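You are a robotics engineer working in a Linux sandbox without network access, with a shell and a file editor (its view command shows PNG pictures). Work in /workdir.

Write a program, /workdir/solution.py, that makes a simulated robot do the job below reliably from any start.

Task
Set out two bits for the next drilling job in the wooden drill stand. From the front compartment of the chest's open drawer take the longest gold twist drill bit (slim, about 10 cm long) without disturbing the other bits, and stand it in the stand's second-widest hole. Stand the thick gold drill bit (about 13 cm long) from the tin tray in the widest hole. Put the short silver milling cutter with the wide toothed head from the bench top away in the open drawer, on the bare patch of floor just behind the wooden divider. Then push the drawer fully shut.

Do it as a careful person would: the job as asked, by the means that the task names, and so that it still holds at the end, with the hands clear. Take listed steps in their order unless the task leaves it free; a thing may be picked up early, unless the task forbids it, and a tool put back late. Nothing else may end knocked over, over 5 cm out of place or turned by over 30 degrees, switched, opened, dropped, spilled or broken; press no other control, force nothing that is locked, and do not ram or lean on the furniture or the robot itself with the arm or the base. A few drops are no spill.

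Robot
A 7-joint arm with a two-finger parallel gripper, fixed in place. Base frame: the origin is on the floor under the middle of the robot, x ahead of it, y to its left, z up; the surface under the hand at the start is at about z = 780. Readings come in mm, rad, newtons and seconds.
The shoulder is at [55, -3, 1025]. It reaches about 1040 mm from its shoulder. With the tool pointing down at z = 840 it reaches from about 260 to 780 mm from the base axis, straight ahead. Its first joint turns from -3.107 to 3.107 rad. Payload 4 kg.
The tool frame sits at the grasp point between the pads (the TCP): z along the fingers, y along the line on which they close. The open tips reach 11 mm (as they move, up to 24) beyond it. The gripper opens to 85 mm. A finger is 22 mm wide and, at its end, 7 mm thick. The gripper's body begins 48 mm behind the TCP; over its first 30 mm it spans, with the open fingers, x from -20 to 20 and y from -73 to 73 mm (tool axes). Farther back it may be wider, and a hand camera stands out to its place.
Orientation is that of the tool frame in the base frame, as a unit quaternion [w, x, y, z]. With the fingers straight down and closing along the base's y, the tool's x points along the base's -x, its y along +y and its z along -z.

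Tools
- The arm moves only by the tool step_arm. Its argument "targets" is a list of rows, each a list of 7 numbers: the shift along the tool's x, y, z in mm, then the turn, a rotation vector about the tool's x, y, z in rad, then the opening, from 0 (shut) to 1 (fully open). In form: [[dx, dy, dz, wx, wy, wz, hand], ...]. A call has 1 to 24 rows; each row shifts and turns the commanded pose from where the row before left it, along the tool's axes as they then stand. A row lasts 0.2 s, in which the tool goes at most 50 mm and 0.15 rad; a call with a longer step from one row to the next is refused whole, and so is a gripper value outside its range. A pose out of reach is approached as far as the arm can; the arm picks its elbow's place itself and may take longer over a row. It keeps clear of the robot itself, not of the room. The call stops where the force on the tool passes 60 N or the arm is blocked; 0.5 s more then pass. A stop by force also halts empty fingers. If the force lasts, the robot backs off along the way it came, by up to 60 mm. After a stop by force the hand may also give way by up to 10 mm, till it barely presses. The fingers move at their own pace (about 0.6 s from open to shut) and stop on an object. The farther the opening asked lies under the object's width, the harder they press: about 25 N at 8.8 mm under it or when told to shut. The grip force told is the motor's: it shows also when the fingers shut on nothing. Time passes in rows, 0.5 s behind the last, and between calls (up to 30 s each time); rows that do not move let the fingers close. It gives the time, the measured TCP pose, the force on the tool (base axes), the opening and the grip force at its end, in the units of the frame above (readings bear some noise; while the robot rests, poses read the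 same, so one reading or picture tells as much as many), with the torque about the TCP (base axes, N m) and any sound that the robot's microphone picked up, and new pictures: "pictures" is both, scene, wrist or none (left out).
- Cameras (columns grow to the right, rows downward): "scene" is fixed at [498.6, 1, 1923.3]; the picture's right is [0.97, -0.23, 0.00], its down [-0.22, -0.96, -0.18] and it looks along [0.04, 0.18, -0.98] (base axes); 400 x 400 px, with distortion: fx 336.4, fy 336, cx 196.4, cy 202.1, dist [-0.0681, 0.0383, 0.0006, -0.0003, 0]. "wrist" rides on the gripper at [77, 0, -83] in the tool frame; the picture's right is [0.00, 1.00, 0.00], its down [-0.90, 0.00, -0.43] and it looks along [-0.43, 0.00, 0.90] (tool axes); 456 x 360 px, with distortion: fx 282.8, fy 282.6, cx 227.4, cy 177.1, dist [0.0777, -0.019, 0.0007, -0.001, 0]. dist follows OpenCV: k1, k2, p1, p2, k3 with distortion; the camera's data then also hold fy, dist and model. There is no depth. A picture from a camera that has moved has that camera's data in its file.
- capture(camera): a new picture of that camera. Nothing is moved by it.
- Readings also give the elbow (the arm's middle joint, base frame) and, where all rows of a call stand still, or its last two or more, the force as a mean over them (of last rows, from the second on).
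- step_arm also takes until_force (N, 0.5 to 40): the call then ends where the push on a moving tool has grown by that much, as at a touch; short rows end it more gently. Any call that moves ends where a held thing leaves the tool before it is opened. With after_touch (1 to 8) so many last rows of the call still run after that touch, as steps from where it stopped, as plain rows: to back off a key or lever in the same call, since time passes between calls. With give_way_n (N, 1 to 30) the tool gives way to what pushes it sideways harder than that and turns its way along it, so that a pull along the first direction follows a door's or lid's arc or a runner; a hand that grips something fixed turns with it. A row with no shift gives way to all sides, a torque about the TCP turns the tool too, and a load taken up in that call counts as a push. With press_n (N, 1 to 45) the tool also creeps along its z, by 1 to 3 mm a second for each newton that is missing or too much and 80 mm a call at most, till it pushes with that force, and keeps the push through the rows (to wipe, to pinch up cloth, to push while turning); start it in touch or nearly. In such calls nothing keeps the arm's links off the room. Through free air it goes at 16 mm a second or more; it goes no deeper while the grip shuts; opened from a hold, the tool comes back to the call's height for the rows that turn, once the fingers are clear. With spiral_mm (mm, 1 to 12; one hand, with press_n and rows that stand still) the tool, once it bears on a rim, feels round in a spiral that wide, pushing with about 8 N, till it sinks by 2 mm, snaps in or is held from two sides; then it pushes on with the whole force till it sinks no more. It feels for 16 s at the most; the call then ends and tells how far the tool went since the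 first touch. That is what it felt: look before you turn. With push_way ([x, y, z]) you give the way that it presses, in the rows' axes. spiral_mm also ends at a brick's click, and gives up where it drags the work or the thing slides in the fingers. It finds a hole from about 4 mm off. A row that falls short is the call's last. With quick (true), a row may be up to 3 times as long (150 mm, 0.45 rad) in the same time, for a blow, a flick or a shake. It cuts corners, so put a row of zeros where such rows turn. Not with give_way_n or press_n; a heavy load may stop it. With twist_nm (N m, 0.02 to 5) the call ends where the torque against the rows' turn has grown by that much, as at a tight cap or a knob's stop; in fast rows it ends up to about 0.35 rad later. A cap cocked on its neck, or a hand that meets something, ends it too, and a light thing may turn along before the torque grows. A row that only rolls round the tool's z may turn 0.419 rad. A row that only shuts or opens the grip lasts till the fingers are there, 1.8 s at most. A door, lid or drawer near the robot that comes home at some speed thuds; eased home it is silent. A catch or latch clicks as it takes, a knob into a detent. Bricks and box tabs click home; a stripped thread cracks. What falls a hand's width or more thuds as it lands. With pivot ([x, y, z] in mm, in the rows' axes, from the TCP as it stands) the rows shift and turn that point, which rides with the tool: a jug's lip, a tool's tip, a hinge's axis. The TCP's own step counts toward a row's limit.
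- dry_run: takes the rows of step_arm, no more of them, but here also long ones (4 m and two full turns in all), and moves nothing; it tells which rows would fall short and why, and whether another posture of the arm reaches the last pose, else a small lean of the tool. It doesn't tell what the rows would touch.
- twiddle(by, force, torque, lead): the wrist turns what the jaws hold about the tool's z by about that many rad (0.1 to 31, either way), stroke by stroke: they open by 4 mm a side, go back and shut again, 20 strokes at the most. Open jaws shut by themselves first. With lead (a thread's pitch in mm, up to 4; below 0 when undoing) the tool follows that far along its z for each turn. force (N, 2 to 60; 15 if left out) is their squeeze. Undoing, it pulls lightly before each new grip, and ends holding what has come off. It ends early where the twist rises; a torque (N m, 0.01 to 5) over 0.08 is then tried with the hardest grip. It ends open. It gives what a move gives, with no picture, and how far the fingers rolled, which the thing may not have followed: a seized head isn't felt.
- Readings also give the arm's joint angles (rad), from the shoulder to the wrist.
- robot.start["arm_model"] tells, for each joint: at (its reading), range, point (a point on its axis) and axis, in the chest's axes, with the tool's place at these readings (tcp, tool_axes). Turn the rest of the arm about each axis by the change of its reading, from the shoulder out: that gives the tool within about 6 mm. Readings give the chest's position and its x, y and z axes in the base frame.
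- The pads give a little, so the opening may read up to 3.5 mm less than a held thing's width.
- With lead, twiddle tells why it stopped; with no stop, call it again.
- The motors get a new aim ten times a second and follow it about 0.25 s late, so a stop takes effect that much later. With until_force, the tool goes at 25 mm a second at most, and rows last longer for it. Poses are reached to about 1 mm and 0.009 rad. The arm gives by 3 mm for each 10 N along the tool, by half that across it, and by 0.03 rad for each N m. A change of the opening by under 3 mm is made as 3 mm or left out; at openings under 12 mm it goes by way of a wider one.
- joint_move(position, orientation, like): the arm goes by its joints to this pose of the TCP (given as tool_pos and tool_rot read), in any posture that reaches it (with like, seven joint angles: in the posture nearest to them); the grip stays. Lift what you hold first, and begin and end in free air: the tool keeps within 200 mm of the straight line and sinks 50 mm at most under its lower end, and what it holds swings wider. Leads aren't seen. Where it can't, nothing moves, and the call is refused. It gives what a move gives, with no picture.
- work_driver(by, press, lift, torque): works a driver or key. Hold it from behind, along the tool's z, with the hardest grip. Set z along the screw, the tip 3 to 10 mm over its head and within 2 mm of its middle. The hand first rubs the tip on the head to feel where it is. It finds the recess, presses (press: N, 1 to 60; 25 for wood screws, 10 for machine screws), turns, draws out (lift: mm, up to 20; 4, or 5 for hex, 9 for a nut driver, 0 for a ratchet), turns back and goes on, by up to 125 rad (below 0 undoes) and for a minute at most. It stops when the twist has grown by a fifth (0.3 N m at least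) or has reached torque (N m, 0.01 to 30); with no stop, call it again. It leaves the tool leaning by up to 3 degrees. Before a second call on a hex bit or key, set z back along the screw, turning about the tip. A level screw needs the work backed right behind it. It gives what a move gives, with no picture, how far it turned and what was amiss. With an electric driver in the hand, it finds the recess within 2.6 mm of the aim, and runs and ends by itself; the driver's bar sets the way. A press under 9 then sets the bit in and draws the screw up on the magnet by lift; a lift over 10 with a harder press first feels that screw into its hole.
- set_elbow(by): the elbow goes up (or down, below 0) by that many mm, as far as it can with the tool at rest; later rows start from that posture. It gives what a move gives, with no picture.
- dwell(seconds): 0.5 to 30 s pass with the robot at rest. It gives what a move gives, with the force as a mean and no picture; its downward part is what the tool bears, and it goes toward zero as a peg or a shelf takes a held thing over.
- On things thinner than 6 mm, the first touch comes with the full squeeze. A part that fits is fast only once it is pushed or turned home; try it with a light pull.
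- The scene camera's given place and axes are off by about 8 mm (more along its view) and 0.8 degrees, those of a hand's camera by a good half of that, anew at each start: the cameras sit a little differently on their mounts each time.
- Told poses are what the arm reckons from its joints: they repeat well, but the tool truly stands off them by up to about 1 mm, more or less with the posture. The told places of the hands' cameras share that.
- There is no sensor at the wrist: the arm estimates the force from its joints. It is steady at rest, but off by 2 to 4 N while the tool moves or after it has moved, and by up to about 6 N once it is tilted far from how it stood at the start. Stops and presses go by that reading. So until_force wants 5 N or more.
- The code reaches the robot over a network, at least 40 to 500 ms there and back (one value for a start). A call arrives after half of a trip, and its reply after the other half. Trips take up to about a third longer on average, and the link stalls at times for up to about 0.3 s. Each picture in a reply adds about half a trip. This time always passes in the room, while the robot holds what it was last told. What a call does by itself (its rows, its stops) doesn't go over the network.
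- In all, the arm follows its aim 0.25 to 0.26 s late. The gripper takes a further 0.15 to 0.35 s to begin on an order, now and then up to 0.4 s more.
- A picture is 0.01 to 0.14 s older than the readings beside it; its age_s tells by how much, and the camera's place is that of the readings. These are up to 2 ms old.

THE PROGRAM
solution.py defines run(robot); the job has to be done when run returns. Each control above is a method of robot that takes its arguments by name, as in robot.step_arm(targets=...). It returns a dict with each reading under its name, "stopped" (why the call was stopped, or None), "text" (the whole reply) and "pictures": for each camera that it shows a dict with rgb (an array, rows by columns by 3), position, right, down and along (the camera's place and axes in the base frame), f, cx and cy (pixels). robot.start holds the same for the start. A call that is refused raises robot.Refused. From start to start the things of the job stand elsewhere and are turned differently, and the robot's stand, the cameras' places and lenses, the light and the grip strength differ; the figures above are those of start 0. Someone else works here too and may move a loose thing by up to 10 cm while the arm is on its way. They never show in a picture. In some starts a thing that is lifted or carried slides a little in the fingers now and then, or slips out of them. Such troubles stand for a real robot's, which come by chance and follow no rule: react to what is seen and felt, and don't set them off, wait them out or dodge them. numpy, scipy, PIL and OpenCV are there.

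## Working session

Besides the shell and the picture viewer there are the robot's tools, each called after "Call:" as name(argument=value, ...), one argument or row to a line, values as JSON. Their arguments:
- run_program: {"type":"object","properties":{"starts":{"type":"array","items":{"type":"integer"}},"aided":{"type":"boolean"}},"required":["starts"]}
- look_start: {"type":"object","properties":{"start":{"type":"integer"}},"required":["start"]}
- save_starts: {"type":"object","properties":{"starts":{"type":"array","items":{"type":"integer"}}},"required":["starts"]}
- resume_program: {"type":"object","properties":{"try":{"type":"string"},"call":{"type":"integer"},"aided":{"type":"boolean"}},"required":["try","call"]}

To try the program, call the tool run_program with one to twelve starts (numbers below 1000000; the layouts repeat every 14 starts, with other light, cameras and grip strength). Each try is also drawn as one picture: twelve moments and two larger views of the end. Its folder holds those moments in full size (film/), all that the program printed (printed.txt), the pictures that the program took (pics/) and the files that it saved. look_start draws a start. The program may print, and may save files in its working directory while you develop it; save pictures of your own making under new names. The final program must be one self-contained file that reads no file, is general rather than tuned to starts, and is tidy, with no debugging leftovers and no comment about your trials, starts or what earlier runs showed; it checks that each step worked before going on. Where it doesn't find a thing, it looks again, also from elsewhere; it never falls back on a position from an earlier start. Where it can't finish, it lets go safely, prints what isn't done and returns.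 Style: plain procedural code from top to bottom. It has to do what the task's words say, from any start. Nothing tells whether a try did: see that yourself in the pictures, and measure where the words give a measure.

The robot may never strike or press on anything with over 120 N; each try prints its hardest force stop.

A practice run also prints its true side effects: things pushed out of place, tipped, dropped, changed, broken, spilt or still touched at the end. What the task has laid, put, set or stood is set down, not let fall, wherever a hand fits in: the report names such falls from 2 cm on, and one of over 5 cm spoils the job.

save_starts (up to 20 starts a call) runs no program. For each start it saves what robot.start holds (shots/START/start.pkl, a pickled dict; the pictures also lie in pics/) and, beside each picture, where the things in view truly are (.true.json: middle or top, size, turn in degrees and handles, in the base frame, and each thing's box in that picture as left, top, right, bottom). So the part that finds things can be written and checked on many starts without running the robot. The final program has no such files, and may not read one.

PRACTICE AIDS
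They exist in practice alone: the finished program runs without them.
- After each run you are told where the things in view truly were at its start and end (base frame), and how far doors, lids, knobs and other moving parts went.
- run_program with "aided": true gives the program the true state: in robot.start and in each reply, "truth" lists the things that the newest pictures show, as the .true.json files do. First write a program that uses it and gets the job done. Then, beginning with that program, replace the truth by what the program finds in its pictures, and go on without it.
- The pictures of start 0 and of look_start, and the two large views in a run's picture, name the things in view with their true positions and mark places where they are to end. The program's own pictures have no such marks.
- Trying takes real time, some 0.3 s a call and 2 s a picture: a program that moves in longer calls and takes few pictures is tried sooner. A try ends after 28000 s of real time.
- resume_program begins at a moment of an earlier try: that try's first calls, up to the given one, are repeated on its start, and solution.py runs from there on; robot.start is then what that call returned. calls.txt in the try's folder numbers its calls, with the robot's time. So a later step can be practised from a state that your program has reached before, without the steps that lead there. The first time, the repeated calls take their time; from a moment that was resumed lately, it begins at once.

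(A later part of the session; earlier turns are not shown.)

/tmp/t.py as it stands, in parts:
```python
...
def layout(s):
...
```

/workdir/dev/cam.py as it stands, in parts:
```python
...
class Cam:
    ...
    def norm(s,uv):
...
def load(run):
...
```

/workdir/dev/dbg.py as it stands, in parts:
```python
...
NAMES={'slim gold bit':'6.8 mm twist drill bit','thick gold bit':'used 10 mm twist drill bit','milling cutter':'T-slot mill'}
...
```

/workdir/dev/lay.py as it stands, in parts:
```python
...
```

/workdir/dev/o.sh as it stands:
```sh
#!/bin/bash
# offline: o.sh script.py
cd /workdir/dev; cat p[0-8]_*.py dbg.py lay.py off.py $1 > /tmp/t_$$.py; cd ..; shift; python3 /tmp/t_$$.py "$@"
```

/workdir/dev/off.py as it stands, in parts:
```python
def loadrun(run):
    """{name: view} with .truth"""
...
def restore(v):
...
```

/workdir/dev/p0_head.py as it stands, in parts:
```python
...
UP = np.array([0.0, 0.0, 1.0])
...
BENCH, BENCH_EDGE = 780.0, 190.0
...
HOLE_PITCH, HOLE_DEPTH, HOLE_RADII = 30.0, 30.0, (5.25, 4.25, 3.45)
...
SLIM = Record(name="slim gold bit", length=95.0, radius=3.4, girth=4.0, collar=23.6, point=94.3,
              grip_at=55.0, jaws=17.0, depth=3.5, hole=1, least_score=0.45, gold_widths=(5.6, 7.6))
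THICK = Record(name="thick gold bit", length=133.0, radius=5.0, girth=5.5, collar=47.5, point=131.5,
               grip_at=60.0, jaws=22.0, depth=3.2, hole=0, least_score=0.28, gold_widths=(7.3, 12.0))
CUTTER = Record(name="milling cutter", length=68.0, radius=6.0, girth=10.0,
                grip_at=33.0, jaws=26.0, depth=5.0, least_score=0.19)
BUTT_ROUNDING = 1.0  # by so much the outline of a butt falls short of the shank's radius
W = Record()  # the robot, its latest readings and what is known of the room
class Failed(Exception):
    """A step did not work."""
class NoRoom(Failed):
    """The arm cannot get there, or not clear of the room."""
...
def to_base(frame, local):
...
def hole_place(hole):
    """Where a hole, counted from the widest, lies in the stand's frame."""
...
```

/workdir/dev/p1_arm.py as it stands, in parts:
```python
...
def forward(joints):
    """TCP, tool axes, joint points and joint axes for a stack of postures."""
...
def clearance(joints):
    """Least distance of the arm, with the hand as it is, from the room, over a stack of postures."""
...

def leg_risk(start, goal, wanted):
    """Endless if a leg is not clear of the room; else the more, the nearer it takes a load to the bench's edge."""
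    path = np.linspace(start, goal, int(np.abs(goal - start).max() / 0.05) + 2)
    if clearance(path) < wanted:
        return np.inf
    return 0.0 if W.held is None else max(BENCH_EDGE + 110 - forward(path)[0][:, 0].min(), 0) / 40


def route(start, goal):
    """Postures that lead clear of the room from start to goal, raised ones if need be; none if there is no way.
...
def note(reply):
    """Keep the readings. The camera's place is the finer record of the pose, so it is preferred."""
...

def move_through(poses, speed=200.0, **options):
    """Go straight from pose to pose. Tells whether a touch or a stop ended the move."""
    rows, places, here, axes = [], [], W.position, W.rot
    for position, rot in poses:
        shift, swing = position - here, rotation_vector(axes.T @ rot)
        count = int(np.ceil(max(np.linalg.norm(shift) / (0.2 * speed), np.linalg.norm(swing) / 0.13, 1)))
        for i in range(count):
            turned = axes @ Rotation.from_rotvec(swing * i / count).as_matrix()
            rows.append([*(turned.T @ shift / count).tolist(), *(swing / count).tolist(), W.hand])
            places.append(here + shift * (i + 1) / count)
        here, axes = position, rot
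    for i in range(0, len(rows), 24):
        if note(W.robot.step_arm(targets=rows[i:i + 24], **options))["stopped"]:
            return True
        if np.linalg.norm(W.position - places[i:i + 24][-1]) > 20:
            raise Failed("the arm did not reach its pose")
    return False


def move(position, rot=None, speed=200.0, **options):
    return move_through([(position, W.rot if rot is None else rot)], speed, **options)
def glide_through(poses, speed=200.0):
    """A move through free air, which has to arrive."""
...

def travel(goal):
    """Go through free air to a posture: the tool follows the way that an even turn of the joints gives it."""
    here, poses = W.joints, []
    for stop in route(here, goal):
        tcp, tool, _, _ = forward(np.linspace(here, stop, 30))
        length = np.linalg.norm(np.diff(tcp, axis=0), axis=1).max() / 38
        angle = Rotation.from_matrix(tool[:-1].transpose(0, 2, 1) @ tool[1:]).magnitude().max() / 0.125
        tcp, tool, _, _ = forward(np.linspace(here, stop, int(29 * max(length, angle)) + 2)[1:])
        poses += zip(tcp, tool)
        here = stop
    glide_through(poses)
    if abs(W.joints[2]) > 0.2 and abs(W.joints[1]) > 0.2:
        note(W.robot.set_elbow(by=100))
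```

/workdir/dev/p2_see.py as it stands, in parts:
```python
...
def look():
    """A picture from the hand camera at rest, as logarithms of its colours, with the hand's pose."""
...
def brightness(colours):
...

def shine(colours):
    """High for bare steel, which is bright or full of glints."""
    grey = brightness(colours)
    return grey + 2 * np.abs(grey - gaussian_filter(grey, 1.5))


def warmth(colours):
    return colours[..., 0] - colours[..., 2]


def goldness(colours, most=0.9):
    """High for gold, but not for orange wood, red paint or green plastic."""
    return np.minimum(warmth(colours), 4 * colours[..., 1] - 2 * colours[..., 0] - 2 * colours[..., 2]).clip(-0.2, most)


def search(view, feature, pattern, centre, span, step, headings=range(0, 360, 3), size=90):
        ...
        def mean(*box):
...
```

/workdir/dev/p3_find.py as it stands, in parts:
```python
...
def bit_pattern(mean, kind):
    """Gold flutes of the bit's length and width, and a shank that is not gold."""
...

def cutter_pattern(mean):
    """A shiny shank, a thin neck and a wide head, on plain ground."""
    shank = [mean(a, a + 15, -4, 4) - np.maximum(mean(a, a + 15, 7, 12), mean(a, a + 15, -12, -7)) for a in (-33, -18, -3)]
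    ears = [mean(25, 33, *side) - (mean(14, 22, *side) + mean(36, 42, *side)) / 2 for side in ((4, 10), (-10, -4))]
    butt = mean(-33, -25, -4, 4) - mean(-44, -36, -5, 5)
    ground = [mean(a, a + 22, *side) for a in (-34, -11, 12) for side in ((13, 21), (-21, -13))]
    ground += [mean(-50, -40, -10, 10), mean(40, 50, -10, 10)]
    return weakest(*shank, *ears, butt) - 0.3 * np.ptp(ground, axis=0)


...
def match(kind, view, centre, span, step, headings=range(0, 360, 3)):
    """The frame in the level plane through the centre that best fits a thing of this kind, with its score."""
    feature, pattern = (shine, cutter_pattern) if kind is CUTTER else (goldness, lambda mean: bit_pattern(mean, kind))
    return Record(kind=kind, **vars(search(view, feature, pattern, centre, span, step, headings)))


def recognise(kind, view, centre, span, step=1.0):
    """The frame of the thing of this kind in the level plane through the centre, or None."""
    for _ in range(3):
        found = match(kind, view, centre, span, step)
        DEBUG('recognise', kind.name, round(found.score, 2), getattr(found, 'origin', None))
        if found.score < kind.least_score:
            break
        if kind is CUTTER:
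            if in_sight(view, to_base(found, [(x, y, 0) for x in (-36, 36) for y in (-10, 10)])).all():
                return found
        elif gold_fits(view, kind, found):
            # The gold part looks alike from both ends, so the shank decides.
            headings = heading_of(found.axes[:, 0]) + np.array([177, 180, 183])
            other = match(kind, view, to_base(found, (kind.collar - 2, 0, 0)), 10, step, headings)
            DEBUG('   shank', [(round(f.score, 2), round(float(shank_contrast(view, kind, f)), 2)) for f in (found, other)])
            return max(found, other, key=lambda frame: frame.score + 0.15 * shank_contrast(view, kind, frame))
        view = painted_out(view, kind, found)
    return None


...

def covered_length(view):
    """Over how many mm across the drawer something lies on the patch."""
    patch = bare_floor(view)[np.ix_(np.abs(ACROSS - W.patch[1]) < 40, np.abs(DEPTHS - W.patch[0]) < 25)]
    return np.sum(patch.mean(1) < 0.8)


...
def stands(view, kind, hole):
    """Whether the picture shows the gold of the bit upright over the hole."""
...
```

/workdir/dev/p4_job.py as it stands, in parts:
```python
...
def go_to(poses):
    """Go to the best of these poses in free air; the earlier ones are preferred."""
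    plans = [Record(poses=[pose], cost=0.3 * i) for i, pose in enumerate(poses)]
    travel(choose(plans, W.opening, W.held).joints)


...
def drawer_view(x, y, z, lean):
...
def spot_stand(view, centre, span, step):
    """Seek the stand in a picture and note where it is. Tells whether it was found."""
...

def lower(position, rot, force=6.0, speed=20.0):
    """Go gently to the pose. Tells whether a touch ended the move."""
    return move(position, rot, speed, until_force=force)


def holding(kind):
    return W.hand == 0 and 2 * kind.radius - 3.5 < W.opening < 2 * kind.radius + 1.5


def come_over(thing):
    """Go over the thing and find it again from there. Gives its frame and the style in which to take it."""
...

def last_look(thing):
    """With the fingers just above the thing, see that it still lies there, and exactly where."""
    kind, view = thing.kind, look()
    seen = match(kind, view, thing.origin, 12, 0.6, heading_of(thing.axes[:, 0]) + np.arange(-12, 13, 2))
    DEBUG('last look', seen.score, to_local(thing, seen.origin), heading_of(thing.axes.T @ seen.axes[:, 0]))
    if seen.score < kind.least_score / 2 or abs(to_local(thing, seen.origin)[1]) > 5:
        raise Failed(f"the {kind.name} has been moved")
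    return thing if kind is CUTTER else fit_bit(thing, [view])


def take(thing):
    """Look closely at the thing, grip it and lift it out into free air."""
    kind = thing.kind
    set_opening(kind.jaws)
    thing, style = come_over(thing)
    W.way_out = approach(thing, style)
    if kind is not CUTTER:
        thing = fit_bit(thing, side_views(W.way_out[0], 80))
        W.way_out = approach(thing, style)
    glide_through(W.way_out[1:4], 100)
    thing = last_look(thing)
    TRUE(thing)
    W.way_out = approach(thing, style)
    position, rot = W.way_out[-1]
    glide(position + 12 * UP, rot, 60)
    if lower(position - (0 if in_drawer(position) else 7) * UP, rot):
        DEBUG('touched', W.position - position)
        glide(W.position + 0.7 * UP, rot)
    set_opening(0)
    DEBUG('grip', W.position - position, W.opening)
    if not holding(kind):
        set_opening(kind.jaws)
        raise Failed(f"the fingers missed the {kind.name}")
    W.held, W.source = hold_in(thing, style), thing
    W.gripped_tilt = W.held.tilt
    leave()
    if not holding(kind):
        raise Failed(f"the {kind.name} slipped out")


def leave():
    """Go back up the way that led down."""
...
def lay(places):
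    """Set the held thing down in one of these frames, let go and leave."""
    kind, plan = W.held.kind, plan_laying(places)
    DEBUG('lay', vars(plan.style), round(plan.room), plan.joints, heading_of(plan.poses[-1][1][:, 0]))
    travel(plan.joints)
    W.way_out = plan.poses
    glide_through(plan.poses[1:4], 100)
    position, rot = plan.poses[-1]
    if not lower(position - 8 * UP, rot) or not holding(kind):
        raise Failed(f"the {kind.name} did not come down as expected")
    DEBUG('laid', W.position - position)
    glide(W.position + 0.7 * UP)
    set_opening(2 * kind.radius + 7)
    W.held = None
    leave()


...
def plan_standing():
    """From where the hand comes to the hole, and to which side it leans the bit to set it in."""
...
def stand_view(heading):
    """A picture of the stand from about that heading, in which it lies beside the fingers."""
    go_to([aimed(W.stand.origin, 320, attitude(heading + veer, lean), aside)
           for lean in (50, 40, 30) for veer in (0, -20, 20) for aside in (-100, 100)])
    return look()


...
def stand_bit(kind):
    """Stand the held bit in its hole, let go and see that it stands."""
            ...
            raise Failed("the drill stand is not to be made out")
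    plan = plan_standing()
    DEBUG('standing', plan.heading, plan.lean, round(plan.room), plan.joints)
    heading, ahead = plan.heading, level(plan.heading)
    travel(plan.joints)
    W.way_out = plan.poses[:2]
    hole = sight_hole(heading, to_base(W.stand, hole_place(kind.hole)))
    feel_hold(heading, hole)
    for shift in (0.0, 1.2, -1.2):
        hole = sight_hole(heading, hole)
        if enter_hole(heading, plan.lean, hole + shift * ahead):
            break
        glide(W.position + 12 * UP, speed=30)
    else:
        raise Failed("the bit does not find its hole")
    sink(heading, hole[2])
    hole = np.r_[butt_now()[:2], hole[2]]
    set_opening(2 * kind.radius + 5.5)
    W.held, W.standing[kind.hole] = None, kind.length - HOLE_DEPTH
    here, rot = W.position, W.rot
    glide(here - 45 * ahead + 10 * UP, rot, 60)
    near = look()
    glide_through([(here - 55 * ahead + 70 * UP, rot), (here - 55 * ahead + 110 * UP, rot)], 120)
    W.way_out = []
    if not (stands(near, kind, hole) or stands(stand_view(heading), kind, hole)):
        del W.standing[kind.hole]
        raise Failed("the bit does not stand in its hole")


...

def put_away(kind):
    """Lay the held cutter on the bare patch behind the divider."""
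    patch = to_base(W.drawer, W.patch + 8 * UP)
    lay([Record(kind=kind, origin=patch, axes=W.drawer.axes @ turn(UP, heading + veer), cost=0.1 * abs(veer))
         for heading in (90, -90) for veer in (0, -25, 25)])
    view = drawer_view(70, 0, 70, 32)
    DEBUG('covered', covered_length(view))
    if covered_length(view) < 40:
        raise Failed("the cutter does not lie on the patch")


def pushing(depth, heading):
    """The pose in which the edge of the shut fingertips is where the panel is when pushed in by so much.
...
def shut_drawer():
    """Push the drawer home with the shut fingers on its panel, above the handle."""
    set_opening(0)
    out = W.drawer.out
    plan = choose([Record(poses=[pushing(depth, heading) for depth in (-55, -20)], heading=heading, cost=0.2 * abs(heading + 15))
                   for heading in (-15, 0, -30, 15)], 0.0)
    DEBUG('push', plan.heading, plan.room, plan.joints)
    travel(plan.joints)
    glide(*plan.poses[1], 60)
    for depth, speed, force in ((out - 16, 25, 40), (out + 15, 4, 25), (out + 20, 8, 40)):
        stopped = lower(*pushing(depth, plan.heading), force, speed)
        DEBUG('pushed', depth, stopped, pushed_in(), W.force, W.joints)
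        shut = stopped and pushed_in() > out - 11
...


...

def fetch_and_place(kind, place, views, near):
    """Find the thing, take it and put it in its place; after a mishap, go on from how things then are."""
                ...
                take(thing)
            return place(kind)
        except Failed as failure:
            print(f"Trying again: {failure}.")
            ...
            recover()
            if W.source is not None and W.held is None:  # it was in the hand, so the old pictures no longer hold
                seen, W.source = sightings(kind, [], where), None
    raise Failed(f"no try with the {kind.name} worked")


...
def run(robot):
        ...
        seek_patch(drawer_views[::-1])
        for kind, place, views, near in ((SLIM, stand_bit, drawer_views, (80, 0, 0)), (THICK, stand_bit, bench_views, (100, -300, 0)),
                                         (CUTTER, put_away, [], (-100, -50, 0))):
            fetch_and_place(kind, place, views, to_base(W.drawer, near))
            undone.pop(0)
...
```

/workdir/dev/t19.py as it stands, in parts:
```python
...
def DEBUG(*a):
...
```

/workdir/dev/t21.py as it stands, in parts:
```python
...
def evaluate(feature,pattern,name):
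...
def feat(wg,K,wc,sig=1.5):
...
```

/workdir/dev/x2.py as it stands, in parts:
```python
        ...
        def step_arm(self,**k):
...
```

```bash
cd /workdir/dev && cat >> t21.py <<'EOF'
def pat(gw=.3,ears1=False,gmode=0,w=.7):
    def p(mean):
        shank = [mean(a, a + 15, -4, 4) - np.maximum(mean(a, a + 15, 7, 12), mean(a, a + 15, -12, -7)) for a in (-33, -18, -3)]
        ears = [mean(25, 33, *side) - (mean(14, 22, *side) + mean(36, 42, *side)) / 2 for side in ((4, 10), (-10, -4))]
        if ears1: ears=[(ears[0]+ears[1])/2]
        butt = mean(-33, -25, -4, 4) - mean(-44, -36, -5, 5)
        ground = [mean(a, a + 22, *side) for a in (-34, -11, 12) for side in ((13, 21), (-21, -13))]
        ground += [mean(-50, -40, -10, 10), mean(40, 50, -10, 10)]
        cues=[*shank,*ears,butt]
        g=np.ptp(ground,axis=0) if gmode==0 else 3*np.std(ground,axis=0) if gmode==1 else 3*np.abs(ground).mean(0) if gmode==2 else 3*np.abs(ground-np.median(ground,axis=0)).mean(0)
        return w*np.minimum.reduce(cues)+(1-w)*sum(cues)/len(cues)-gw*g
    return p
if sys.argv[1]=='b':
  for fp in ((1,2,1.5,2.5),(1,3,2,2.5)):
    for p in ((.3,0,0),(.6,0,0),(.6,1,0),(.6,0,1),(.3,0,2),(.6,0,2),(.8,0,3),(.8,0,3,.4),(.6,0,2,.4)): S=evaluate(feat(*fp),pat(*p),(fp,p))
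  print(sorted(S['false'])[::-1][:6],sorted(S['co'])[:3])
EOF
./o.sh t21.py b | cut -c1-260
```

```text
((1, 2, 1.5, 2.5), (0.3, 0, 0)) lo 0.37 0.38 0.39 0.39 (med 0.51) | co 0.25 0.29 0.29 0.31 (med 0.44) | la 0.14 0.14 0.22 0.23 (med 0.30) | false 0.21 0.21 0.19 0.19 (med 0.07) |
((1, 2, 1.5, 2.5), (0.6, 0, 0)) lo 0.30 0.32 0.34 0.35 (med 0.46) | co 0.21 0.26 0.26 0.27 (med 0.40) | la -0.05 -0.02 0.06 0.09 (med 0.18) | false 0.16 0.15 0.15 0.14 (med -0.03) |
((1, 2, 1.5, 2.5), (0.6, 1, 0)) lo 0.32 0.34 0.35 0.36 (med 0.48) | co 0.24 0.31 0.33 0.35 (med 0.48) | la -0.02 0.04 0.14 0.18 (med 0.25) | false 0.23 0.23 0.23 0.21 (med -0.01) |
((1, 2, 1.5, 2.5), (0.6, 0, 1)) lo 0.33 0.34 0.34 0.35 (med 0.47) | co 0.22 0.25 0.27 0.27 (med 0.40) | la -0.09 0.00 0.08 0.09 (med 0.18) | false 0.16 0.16 0.15 0.14 (med -0.03) |
((1, 2, 1.5, 2.5), (0.3, 0, 2)) lo 0.37 0.37 0.38 0.42 (med 0.51) | co 0.24 0.28 0.29 0.30 (med 0.43) | la 0.16 0.17 0.24 0.24 (med 0.31) | false 0.25 0.24 0.23 0.22 (med 0.09) |
((1, 2, 1.5, 2.5), (0.6, 0, 2)) lo 0.32 0.33 0.34 0.35 (med 0.47) | co 0.21 0.23 0.24 0.25 (med 0.38) | la -0.02 0.04 0.11 0.14 (med 0.22) | false 0.17 0.16 0.15 0.15 (med 0.01) |
((1, 2, 1.5, 2.5), (0.8, 0, 3)) lo 0.33 0.34 0.35 0.35 (med 0.48) | co 0.21 0.22 0.26 0.27 (med 0.40) | la -0.10 0.06 0.08 0.09 (med 0.22) | false 0.16 0.16 0.15 0.14 (med -0.03) |
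((1, 2, 1.5, 2.5), (0.8, 0, 3, 0.4)) lo 0.37 0.37 0.38 0.38 (med 0.51) | co 0.23 0.31 0.33 0.37 (med 0.45) | la -0.03 0.13 0.14 0.16 (med 0.30) | false 0.28 0.26 0.25 0.25 (med 0.01) |
((1, 2, 1.5, 2.5), (0.6, 0, 2, 0.4)) lo 0.35 0.36 0.38 0.38 (med 0.50) | co 0.22 0.32 0.32 0.36 (med 0.44) | la 0.04 0.14 0.17 0.19 (med 0.30) | false 0.30 0.28 0.27 0.26 (med 0.05) |
((1, 3, 2, 2.5), (0.3, 0, 0)) lo 0.40 0.41 0.44 0.46 (med 0.59) | co 0.29 0.33 0.37 0.37 (med 0.50) | la 0.18 0.18 0.27 0.29 (med 0.36) | false 0.24 0.24 0.23 0.23 (med 0.08) |
((1, 3, 2, 2.5), (0.6, 0, 0)) lo 0.36 0.37 0.39 0.39 (med 0.55) | co 0.25 0.31 0.33 0.34 (med 0.45) | la -0.04 0.01 0.12 0.14 (med 0.26) | false 0.18 0.18 0.16 0.15 (med -0.05) |
((1, 3, 2, 2.5), (0.6, 1, 0)) lo 0.36 0.37 0.42 0.42 (med 0.58) | co 0.33 0.41 0.42 0.42 (med 0.57) | la 0.01 0.07 0.23 0.24 (med 0.33) | false 0.28 0.27 0.25 0.25 (med -0.03) |
((1, 3, 2, 2.5), (0.6, 0, 1)) lo 0.36 0.38 0.38 0.42 (med 0.55) | co 0.25 0.32 0.34 0.34 (med 0.46) | la -0.09 0.03 0.13 0.14 (med 0.28) | false 0.18 0.18 0.16 0.16 (med -0.06) |
((1, 3, 2, 2.5), (0.3, 0, 2)) lo 0.40 0.41 0.44 0.47 (med 0.60) | co 0.28 0.34 0.36 0.36 (med 0.50) | la 0.21 0.21 0.29 0.31 (med 0.39) | false 0.25 0.25 0.23 0.23 (med 0.10) |
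((1, 3, 2, 2.5), (0.6, 0, 2)) lo 0.37 0.39 0.40 0.43 (med 0.57) | co 0.25 0.32 0.32 0.33 (med 0.45) | la 0.01 0.08 0.20 0.21 (med 0.29) | false 0.21 0.18 0.17 0.17 (med -0.01) |
((1, 3, 2, 2.5), (0.8, 0, 3)) lo 0.35 0.38 0.41 0.42 (med 0.56) | co 0.25 0.31 0.33 0.33 (med 0.45) | la -0.10 0.11 0.14 0.18 (med 0.27) | false 0.19 0.18 0.16 0.16 (med -0.06) |
((1, 3, 2, 2.5), (0.8, 0, 3, 0.4)) lo 0.40 0.43 0.44 0.44 (med 0.60) | co 0.26 0.35 0.42 0.46 (med 0.52) | la -0.02 0.21 0.21 0.22 (med 0.37) | false 0.34 0.32 0.31 0.30 (med -0.01) |
((1, 3, 2, 2.5), (0.6, 0, 2, 0.4)) lo 0.42 0.44 0.44 0.45 (med 0.60) | co 0.26 0.37 0.41 0.45 (med 0.51) | la 0.09 0.19 0.26 0.29 (med 0.39) | false 0.37 0.35 0.33 0.32 (med 0.03) |
[(0.36713650822639465, '102', '28_lo'), (0.3450331687927246, '12', '09_lo'), (0.3261992633342743, '11', '09_lo'), (0.31633931398391724, '11', '08_lo'), (0.31613168120384216, '13', '09_lo'), (0.31405624747276306, '8', '28_lo')] [(0.2624490559101105, '105', '26_
```

```bash
cd /workdir/dev && python3 - <<'EOF'
def sub(f,a,b):
    s=open(f).read(); assert s.count(a)==1,(f,a,s.count(a)); open(f,'w').write(s.replace(a,b))
sub('p2_see.py','''def shine(colours):
    """High for bare steel, which is bright or full of glints."""
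    grey = brightness(colours)
    return grey + 2 * np.abs(grey - gaussian_filter(grey, 1.5))


def warmth(colours):
    return colours[..., 0] - colours[..., 2]
''','''def warmth(colours):
    return colours[..., 0] - colours[..., 2]


def steeliness(colours, step):
    """High for bare steel, which is bright, cool and full of glints; step is the size of a pixel."""
    grey = brightness(colours)
    return grey - 2 * warmth(colours) + 3 * np.abs(grey - gaussian_filter(grey, 2.5 / step))
''')
sub('p3_find.py','''def cutter_pattern(mean):
    """A shiny shank, a thin neck and a wide head, on plain ground."""''','''def cutter_pattern(mean, plainness):
    """A shiny shank, a thin neck and a wide head; plainness tells how much it counts that the ground round it is even."""''')
sub('p3_find.py','- 0.3 * np.ptp(ground','- plainness * np.ptp(ground')
sub('p3_find.py','''    feature, pattern = (shine, cutter_pattern) if kind is CUTTER else (goldness, lambda mean: bit_pattern(mean, kind))
''','''    if kind is CUTTER:
        feature, pattern = lambda colours: steeliness(colours, step), lambda mean: cutter_pattern(mean, 0.5 if span > 20 else 0.0)
    else:
        feature, pattern = goldness, lambda mean: bit_pattern(mean, kind)
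''')
sub('p0_head.py','least_score=0.19','least_score=0.21')
EOF
cat >> t21.py <<'EOF'
if sys.argv[1]=='c':
    for w in (0,.5): S=evaluate(steeliness,lambda m:cutter_pattern(m,w),w)
EOF
./o.sh t21.py c; cd ..; awk '$0 ~ /./' runs/030_start105/calls.txt | sed -n '68,84p' | cut -c1-220; ls runs/030_start105
```

```text
0 lo 0.42 0.43 0.49 0.51 (med 0.64) | co 0.32 0.37 0.40 0.41 (med 0.54) | la 0.34 0.36 0.39 0.40 (med 0.56) | false 0.46 0.42 0.41 0.40 (med 0.21) |
0.5 lo 0.38 0.38 0.39 0.43 (med 0.56) | co 0.26 0.32 0.35 0.35 (med 0.47) | la 0.03 0.07 0.18 0.19 (med 0.30) | false 0.20 0.18 0.17 0.17 (med -0.01) |
68 146.4 s step_arm
69 149.3 s step_arm
70 150.3 s set_elbow
71 151.7 s step_arm
72 160.8 s step_arm
73 164.4 s step_arm
74 166.1 s set_elbow
75 168.0 s step_arm
76 169.3 s step_arm
77 171.0 s step_arm
78 171.9 s step_arm
79 177.0 s step_arm
80 178.0 s set_elbow
81 179.3 s step_arm
82 187.9 s step_arm
83 193.0 s step_arm
84 194.2 s set_elbow
calls.txt
debug.txt
film
film.png
log.pkl
pics
printed.txt
solution.py
```

```bash
cd /workdir/dev && cat > t22.py <<'EOF'
layout(0); DEBUG=lambda *a:None
V=loadrun('030_start105'); L=[v for v in V.values() if 'stand_view' in v.name]
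for v in L: print(v.name,v.joints,v.origin)
for v in L[1:]:
    restore(v); plan=plan_standing(); print(plan.joints); R=route(W.joints,plan.joints); print(np.array(R))
    here=W.joints
    for stop in R:
        P=np.linspace(here,stop,8); tcp,tool,_,_=forward(P); print(np.c_[tcp.round(),P]); here=stop
EOF
./o.sh t22.py | head -60; cd ..; for f in runs/030_start105/pics/*.json; do echo -n "$(basename $f .json) "; done; echo
```

```text
09_stand_view [ 1.71  0.57 -0.17  1.79  0.75  1.49 -2.58] [167.79 351.06 962.2 ]
18_stand_view [ 1.46  0.44 -0.59  2.13  0.94  1.42 -2.71] [181.43 296.08 961.8 ]
19_stand_view [ 1.46  0.38 -0.58  2.23  0.98  1.35 -2.69] [191.37 284.76 963.1 ]
[ 1.62  0.69  0.    2.19 -1.74 -1.44  0.27]
[[ 0.85  0.15  0.    2.    0.    0.45  0.  ]
 [ 0.85  0.15  0.    2.    0.   -0.45  0.  ]
 [ 1.62  0.69  0.    2.19 -1.74 -1.44  0.27]]
[[ 183.    296.    962.      1.46    0.44   -0.59    2.13    0.94    1.42   -2.71]
 [ 188.    277.    939.      1.37    0.4    -0.51    2.11    0.8     1.28   -2.32]
 [ 190.    273.    921.      1.29    0.36   -0.42    2.09    0.67    1.14   -1.93]
 [ 195.    286.    913.      1.2     0.32   -0.34    2.07    0.54    1.     -1.55]
 [ 213.    310.    915.      1.11    0.28   -0.25    2.06    0.4     0.86   -1.16]
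 [ 250.    339.    930.      1.02    0.23   -0.17    2.04    0.27    0.73   -0.77]
 [ 306.    361.    960.      0.94    0.19   -0.08    2.02    0.13    0.59   -0.39]
 [ 379.    365.   1004.      0.85    0.15    0.      2.      0.      0.45    0.  ]]
[[ 379.    365.   1004.      0.85    0.15    0.      2.      0.      0.45    0.  ]
 [ 401.    390.   1026.      0.85    0.15    0.      2.      0.      0.32    0.  ]
 [ 420.    412.   1053.      0.85    0.15    0.      2.      0.      0.19    0.  ]
 [ 437.    431.   1083.      0.85    0.15    0.      2.      0.      0.06    0.  ]
 [ 452.    448.   1116.      0.85    0.15    0.      2.      0.     -0.06    0.  ]
 [ 463.    461.   1152.      0.85    0.15    0.      2.      0.     -0.19    0.  ]
 [ 472.    470.   1190.      0.85    0.15    0.      2.      0.     -0.32    0.  ]
 [ 477.    476.   1229.      0.85    0.15    0.      2.      0.     -0.45    0.  ]]
[[ 477.    476.   1229.      0.85    0.15    0.      2.      0.     -0.45    0.  ]
 [ 463.    503.   1204.      0.96    0.23    0.      2.03   -0.25   -0.59    0.04]
 [ 453.    513.   1170.      1.07    0.3     0.      2.05   -0.5    -0.73    0.08]
 [ 443.    506.   1127.      1.18    0.38    0.      2.08   -0.75   -0.87    0.12]
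 [ 429.    482.   1081.      1.29    0.46    0.      2.11   -1.     -1.01    0.15]
 [ 409.    441.   1038.      1.4     0.53    0.      2.13   -1.25   -1.16    0.19]
 [ 382.    386.   1007.      1.51    0.61    0.      2.16   -1.49   -1.3     0.23]
 [ 347.    323.    994.      1.62    0.69    0.      2.19   -1.74   -1.44    0.27]]
[ 1.62  0.67  0.    2.27 -1.65 -1.4   0.21]
[[ 0.85  0.15  0.    2.    0.    0.45  0.  ]
 [ 0.85  0.15  0.    2.    0.   -0.45  0.  ]
 [ 1.62  0.67  0.    2.27 -1.65 -1.4   0.21]]
[[ 193.    284.    964.      1.46    0.38   -0.58    2.23    0.98    1.35   -2.69]
 [ 196.    264.    939.      1.38    0.35   -0.5     2.2     0.84    1.22   -2.3 ]
 [ 195.    261.    921.      1.29    0.32   -0.41    2.16    0.7     1.09   -1.92]
 [ 198.    275.    913.      1.2     0.28   -0.33    2.13    0.56    0.96   -1.53]
 [ 214.    301.    915.      1.11    0.25   -0.25    2.1     0.42    0.83   -1.15]
 [ 249.    332.    930.      1.03    0.22   -0.17    2.07    0.28    0.71   -0.77]
 [ 305.    358.    960.      0.94    0.18   -0.08    2.03    0.14    0.58   -0.38]
 [ 379.    365.   1004.      0.85    0.15    0.      2.      0.      0.45    0.  ]]
[[ 379.    365.   1004.      0.85    0.15    0.      2.      0.      0.45    0.  ]
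 [ 401.    390.   1026.      0.85    0.15    0.      2.      0.      0.32    0.  ]
 [ 420.    412.   1053.      0.85    0.15    0.      2.      0.      0.19    0.  ]
 [ 437.    431.   1083.      0.85    0.15    0.      2.      0.      0.06    0.  ]
 [ 452.    448.   1116.      0.85    0.15    0.      2.      0.     -0.06    0.  ]
 [ 463.    461.   1152.      0.85    0.15    0.      2.      0.     -0.19    0.  ]
 [ 472.    470.   1190.      0.85    0.15    0.      2.      0.     -0.32    0.  ]
 [ 477.    476.   1229.      0.85    0.15    0.      2.      0.     -0.45    0.  ]]
[[ 477.    476.   1229.      0.85    0.15    0.      2.      0.     -0.45    0.  ]
 [ 459.    502.   1199.      0.96    0.22    0.      2.04   -0.24   -0.59    0.03]
 [ 446.    511.   1161.      1.07    0.3     0.      2.08   -0.47   -0.72    0.06]
 [ 433.    505.   1116.      1.18    0.37    0.      2.11   -0.71   -0.86    0.09]
 [ 418.    481.   1070.      1.29    0.44    0.      2.15   -0.94   -0.99    0.12]
 [ 399.    440.   1030.      1.4     0.52    0.      2.19   -1.18   -1.13    0.15]
 [ 376.    387.   1002.      1.51    0.59    0.      2.23   -1.42   -1.27    0.18]
 [ 349.    325.    992.      1.62    0.67    0.      2.27   -1.65   -1.4     0.21]]
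000_scene 000_wrist 005_wrist 008_wrist 012_wrist 015_wrist 017_wrist 021_wrist 024_wrist 026_wrist 030_wrist 040_wrist 044_wrist 046_wrist 052_wrist 063_wrist 071_wrist 074_wrist 077_wrist 080_wrist 093_wrist 105_wrist 112_wrist 114_wrist 120_wrist 131_wrist 136_wrist 139_wrist 143_wrist 145_wrist 162_wrist 
```

View /workdir/runs/030_start105/film.png

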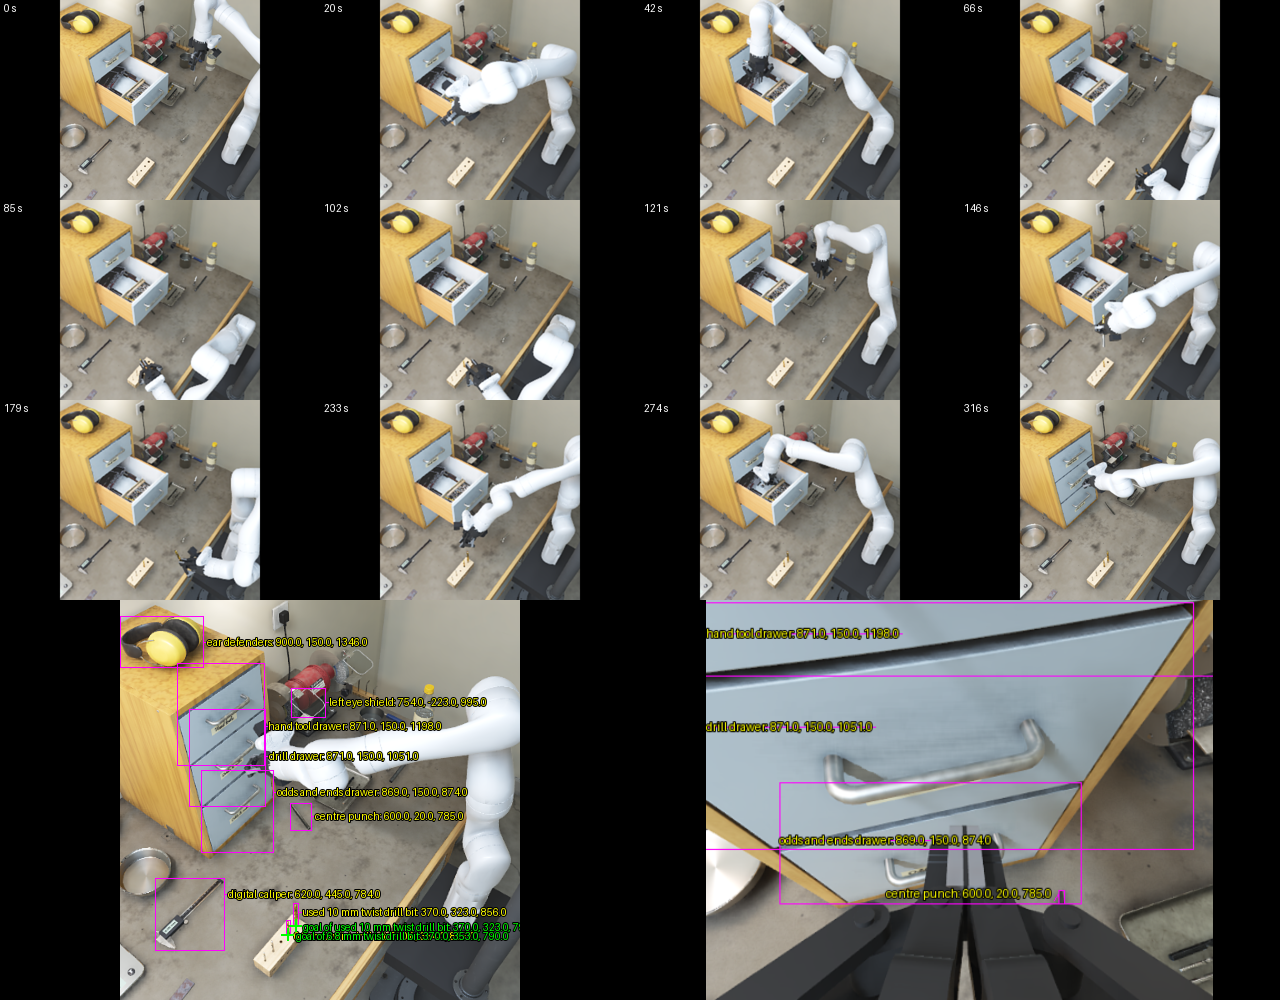

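```bash
cd /workdir/dev && python3 - <<'EOF'
def sub(f,a,b):
    s=open(f).read(); assert s.count(a)==1,(f,a,s.count(a)); open(f,'w').write(s.replace(a,b))
# arm
sub('p1_arm.py','''        if note(W.robot.step_arm(targets=rows[i:i + 24], **options))["stopped"]:
            return True
        if np.linalg.norm(W.position - places[i:i + 24][-1]) > 20:
            raise Failed("the arm did not reach its pose")
''','''        note(W.robot.step_arm(targets=rows[i:i + 24], **options))
        if W.held is not None and not holding(W.held.kind):
            raise Failed(f"the {W.held.kind.name} slipped out")
        if W.stopped:
            return True
        if np.linalg.norm(W.position - places[i:i + 24][-1]) > 20:
            raise NoRoom("the arm did not reach its pose")
''')
sub('p1_arm.py','''def move_through(poses''','''def holding(kind):
    return W.hand == 0 and 2 * kind.radius - 3.5 < W.opening < 2 * kind.radius + 1.5


def move_through(poses''')
s=open('p1_arm.py').read()
a=s.index('def travel(goal)')
s=s[:a]+'''def way_to(goal):
    """Poses through free air to a posture: the tool follows the way that an even turn of the joints gives it."""
    here, poses = W.joints, []
    for stop in route(here, goal):
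        tcp, tool, _, _ = forward(np.linspace(here, stop, 30))
        length = np.linalg.norm(np.diff(tcp, axis=0), axis=1).max() / 38
        angle = Rotation.from_matrix(tool[:-1].transpose(0, 2, 1) @ tool[1:]).magnitude().max() / 0.125
        tcp, tool, _, _ = forward(np.linspace(here, stop, int(29 * max(length, angle)) + 2)[1:])
        poses += zip(tcp, tool)
        here = stop
    if not poses:
        raise NoRoom("the arm finds no way there")
    return poses


def travel(goal):
    """Go to a posture. The arm picks its own joints on the way; where these run out, plan anew."""
    for tries_left in (2, 1, 0):
        try:
            glide_through(way_to(goal))
            break
        except NoRoom:
            DEBUG('REPLAN', W.joints, goal)
            if not tries_left:
                raise
    if abs(W.joints[2]) > 0.2 and abs(W.joints[1]) > 0.2:
        note(W.robot.set_elbow(by=100))
'''
s=s.replace('''def leg_risk(start, goal, wanted):
    """Endless if a leg is not clear of the room; else the more, the nearer it takes a load to the bench's edge."""
    path = np.linspace(start, goal, int(np.abs(goal - start).max() / 0.05) + 2)
    if clearance(path) < wanted:
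        return np.inf
    return 0.0 if W.held is None else max(BENCH_EDGE + 110 - forward(path)[0][:, 0].min(), 0) / 40
''','''def edge_risk(x):
    """The more, the nearer to the bench's edge the hand takes its load."""
    return 0.0 if W.held is None else max(BENCH_EDGE + 110 - x, 0) / 40


def leg_risk(start, goal, wanted):
    path = np.linspace(start, goal, int(np.abs(goal - start).max() / 0.05) + 2)
    return np.inf if clearance(path) < wanted else edge_risk(forward(path)[0][:, 0].min())
''')
open('p1_arm.py','w').write(s)
f='p4_job.py'
sub(f,'''def holding(kind):
    return W.hand == 0 and 2 * kind.radius - 3.5 < W.opening < 2 * kind.radius + 1.5


''','')
sub(f,'cost=0.3 * i) for i','cost=0.3 * i + 4 * edge_risk(pose[0][0])) for i')
sub(f,'for lean in (50, 40, 30) for veer','for lean in (40, 30, 50, 20) for veer')
sub(f,'''    leave()
    if not holding(kind):
        raise Failed(f"the {kind.name} slipped out")
''','''    leave()
''')
sub(f,'''    if not lower(position - 8 * UP, rot) or not holding(kind):''','''    if not lower(position - 8 * UP, rot):''')
sub(f,'''    for shift in (0.0, 1.2, -1.2):''','''    for shift in (0.0, 1.2, -1.2):''')
sub(f,'''    near = look()
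''','''    view = look()
''')
sub(f,'''    if not (stands(near, kind, hole) or stands(stand_view(heading), kind, hole)):
        del W.standing[kind.hole]
        raise Failed("the bit does not stand in its hole")
''','''    if not stands(view, kind, hole):
        raise Failed("the bit does not stand in its hole")


def is_standing(kind):
    """Look from above whether the bit stands in its hole."""
    W.standing[kind.hole] = kind.length - HOLE_DEPTH
    view = stand_view(0)
    if spot_stand(view, W.stand.origin, 130, 1.5) and stands(view, kind, to_base(W.stand, hole_place(kind.hole))):
        return True
    del W.standing[kind.hole]
    return False
''')
sub(f,'''    view = drawer_view(70, 0, 70, 32)
    DEBUG('covered', covered_length(view))
    if covered_length(view) < 40:
        raise Failed("the cutter does not lie on the patch")
''','''    if not patch_is_covered(drawer_view(70, 0, 70, 32)):
        raise Failed("the cutter does not lie on the patch")
''')
sub('p3_find.py','''def covered_length(view):
    """Over how many mm across the drawer something lies on the patch."""''','''def patch_is_covered(view):
    """Whether something as large as the cutter lies on the patch."""''')
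sub('p3_find.py','''    return np.sum(patch.mean(1) < 0.8)''','''    DEBUG('covered', np.sum(patch.mean(1) < 0.8))
    return np.sum(patch.mean(1) < 0.8) > 0.6 * CUTTER.length''')
sub(f,'''def fetch_and_place(kind, place, views, near):''','''def is_in_place(kind):
    return patch_is_covered(drawer_view(70, -25, 70, 32)) if kind is CUTTER else is_standing(kind)


def fetch_and_place(kind, views, near):''')
sub(f,'''            return place(kind)
''','''            return put_away() if kind is CUTTER else stand_bit(kind)
''')
sub(f,'''so the old pictures no longer hold
''','''so the old pictures no longer hold
                if is_in_place(kind):
                    return
''')
sub(f,'def put_away(kind):','def put_away():')
sub(f,'lay([Record(kind=kind, origin=patch','lay([Record(kind=CUTTER, origin=patch')
sub(f,'''        for kind, place, views, near in ((SLIM, stand_bit, drawer_views, (80, 0, 0)), (THICK, stand_bit, bench_views, (100, -300, 0)),
                                         (CUTTER, put_away, [], (-100, -50, 0))):
            fetch_and_place(kind, place, views, to_base(W.drawer, near))''','''        for kind, views, near in ((SLIM, drawer_views, (80, 0, 0)), (THICK, bench_views, (100, -300, 0)), (CUTTER, [], (-100, -50, 0))):
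            fetch_and_place(kind, views, to_base(W.drawer, near))''')
sub(f,'''    for depth, speed, force in ((out - 16, 25, 40), (out + 15, 4, 25), (out + 20, 8, 40)):
        stopped = lower(*pushing(depth, plan.heading), force, speed)''','''    for depth, speed, force in ((out - 16, 25, 40), (out + 15, 4, 25), (out + 20, 8, 40), (out + 20, 8, None)):
        stopped = move(*pushing(depth, plan.heading), speed, **({"until_force": force} if force else {}))''')
sub(f,'''def lower(position, rot, force=6.0, speed=20.0):''','''def lower(position, rot, force=6.0, speed=20.0):''')
sub(f,'''def last_look(thing):''','''def last_look(thing):''')
EOF
cat > t23.py <<'EOF'
import sys,os
layout(0); G=[]
def DEBUG(*a):
    if a[0]=='stands': G.append('%d:%.2f'%a[1:])
for run in sorted(os.listdir('runs')):
    if not run.startswith(tuple(sys.argv[1].split(','))): continue
    V=loadrun(run); L=[v for v in V.values() if 'stand_view' in v.name or 'view_stand' in v.name or 'low_view' in v.name]; G.clear()
    for v in L:
        restore(v)
        if spot_stand(v,W.stand.origin,130,1.5):
            G.append('| '+v.name[3:6]+str(sorted(W.standing)[:-2]))
            for kind in (SLIM,THICK): stands(v,kind,to_base(W.stand,hole_place(kind.hole)))
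    print(run[4:],*G)
EOF
./o.sh t23.py 029,030 2>&1 | grep -v -i warn | cut -c1-200
```

```text
start11 | vie[] 20:0.00 20:0.00 | vie[1] 20:1.00 20:0.00
start12 | vie[] 20:0.00 20:0.00 | vie[1] 20:1.00 20:0.00
start13 | vie[] 20:0.00 20:0.00 | vie[1] 20:1.00 20:0.00
start5 | vie[] 20:0.00 20:0.00 | vie[1] 20:1.00 20:0.00
start6 | vie[] 20:0.00 20:0.00 | vie[1] 20:1.00 20:0.00
start7 | vie[] 20:0.00 20:0.00 | vie[1] 20:1.00 20:0.00 | low[0, 1] 20:0.90 20:1.00
start8 | vie[] 20:0.00 20:0.00 | vie[1] 20:1.00 20:0.00 | low[0, 1] 20:0.75 20:1.00 | low[0, 1] 20:0.90 14:1.00 | low[0, 1] 20:0.95 20:1.00
start9 | vie[] 20:0.00 20:0.00 | vie[1] 20:1.00 20:0.00 | vie[1] 20:1.00 20:0.00
start100 | sta[] 20:0.00 20:0.00 | sta[1] 20:1.00 17:0.00
start101 | sta[] 20:0.00 20:0.00 | sta[1] 20:1.00 20:0.00
start102 | sta[] 20:0.00 20:0.00 | sta[1] 20:1.00 20:0.00 | low[0, 1] 20:0.65 20:1.00
start103 | sta[] 20:0.00 20:0.00 | sta[1] 20:1.00 20:0.00
start104 | sta[] 20:0.00 20:0.00 | sta[1] 20:1.00 20:0.00
start105 | sta[] 20:0.00 20:0.00 | sta[1] 20:1.00 20:0.00 | sta[1] 20:1.00 20:0.00
start106 | sta[] 20:0.00 20:0.00 | sta[1] 20:1.00 20:0.00
start107 | sta[] 20:0.00 20:0.00 | sta[1] 20:1.00 20:0.00
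start108 | sta[] 20:0.00 20:0.00 | sta[1] 20:1.00 20:0.00
start8 | sta[] 20:0.00 20:0.00 | sta[1] 20:1.00 20:0.00
```

```bash
cd /workdir/dev && cat > x3.py <<'EOF'

# ---- DEV: drop each thing once
_run0=_run
def _run(robot):
    rng=np.random.default_rng(int(robot.start['pictures']['wrist']['rgb'].sum())); due={k:int(rng.choice([rng.integers(3,14),rng.integers(14,45)])) for k in NAMES}; DEBUG('due',due)
    class R:
        Refused=robot.Refused
        def step_arm(self,targets,**k):
            n=W.held.kind.name if W.held is not None else None
            if n in due and np.abs(np.array(targets)[:,:6]).max()>0:
                if due[n]<=len(targets):
                    i=due.pop(n); robot.step_arm(targets=targets[:i]+[[0]*6+[0.3]]*3)
                    r=robot.step_arm(targets=[[0]*7]*4,pictures='both'); r['stopped']='dropped'; r['pictures']={}
                    print('DROP',n,r['tool_pos'],[t['centre'] for t in r['truth'] if t['name']==NAMES[n]]); return r
                due[n]-=len(targets)
            return robot.step_arm(targets=targets,**k)
        def __getattr__(self,n): return getattr(robot,n)
    _run0(R())
EOF
cd ..; dev/build.sh p0_head.py p1_arm.py p2_see.py p3_find.py p4_job.py dbg.py x3.py
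```

```text
1572 ../solution.py
```

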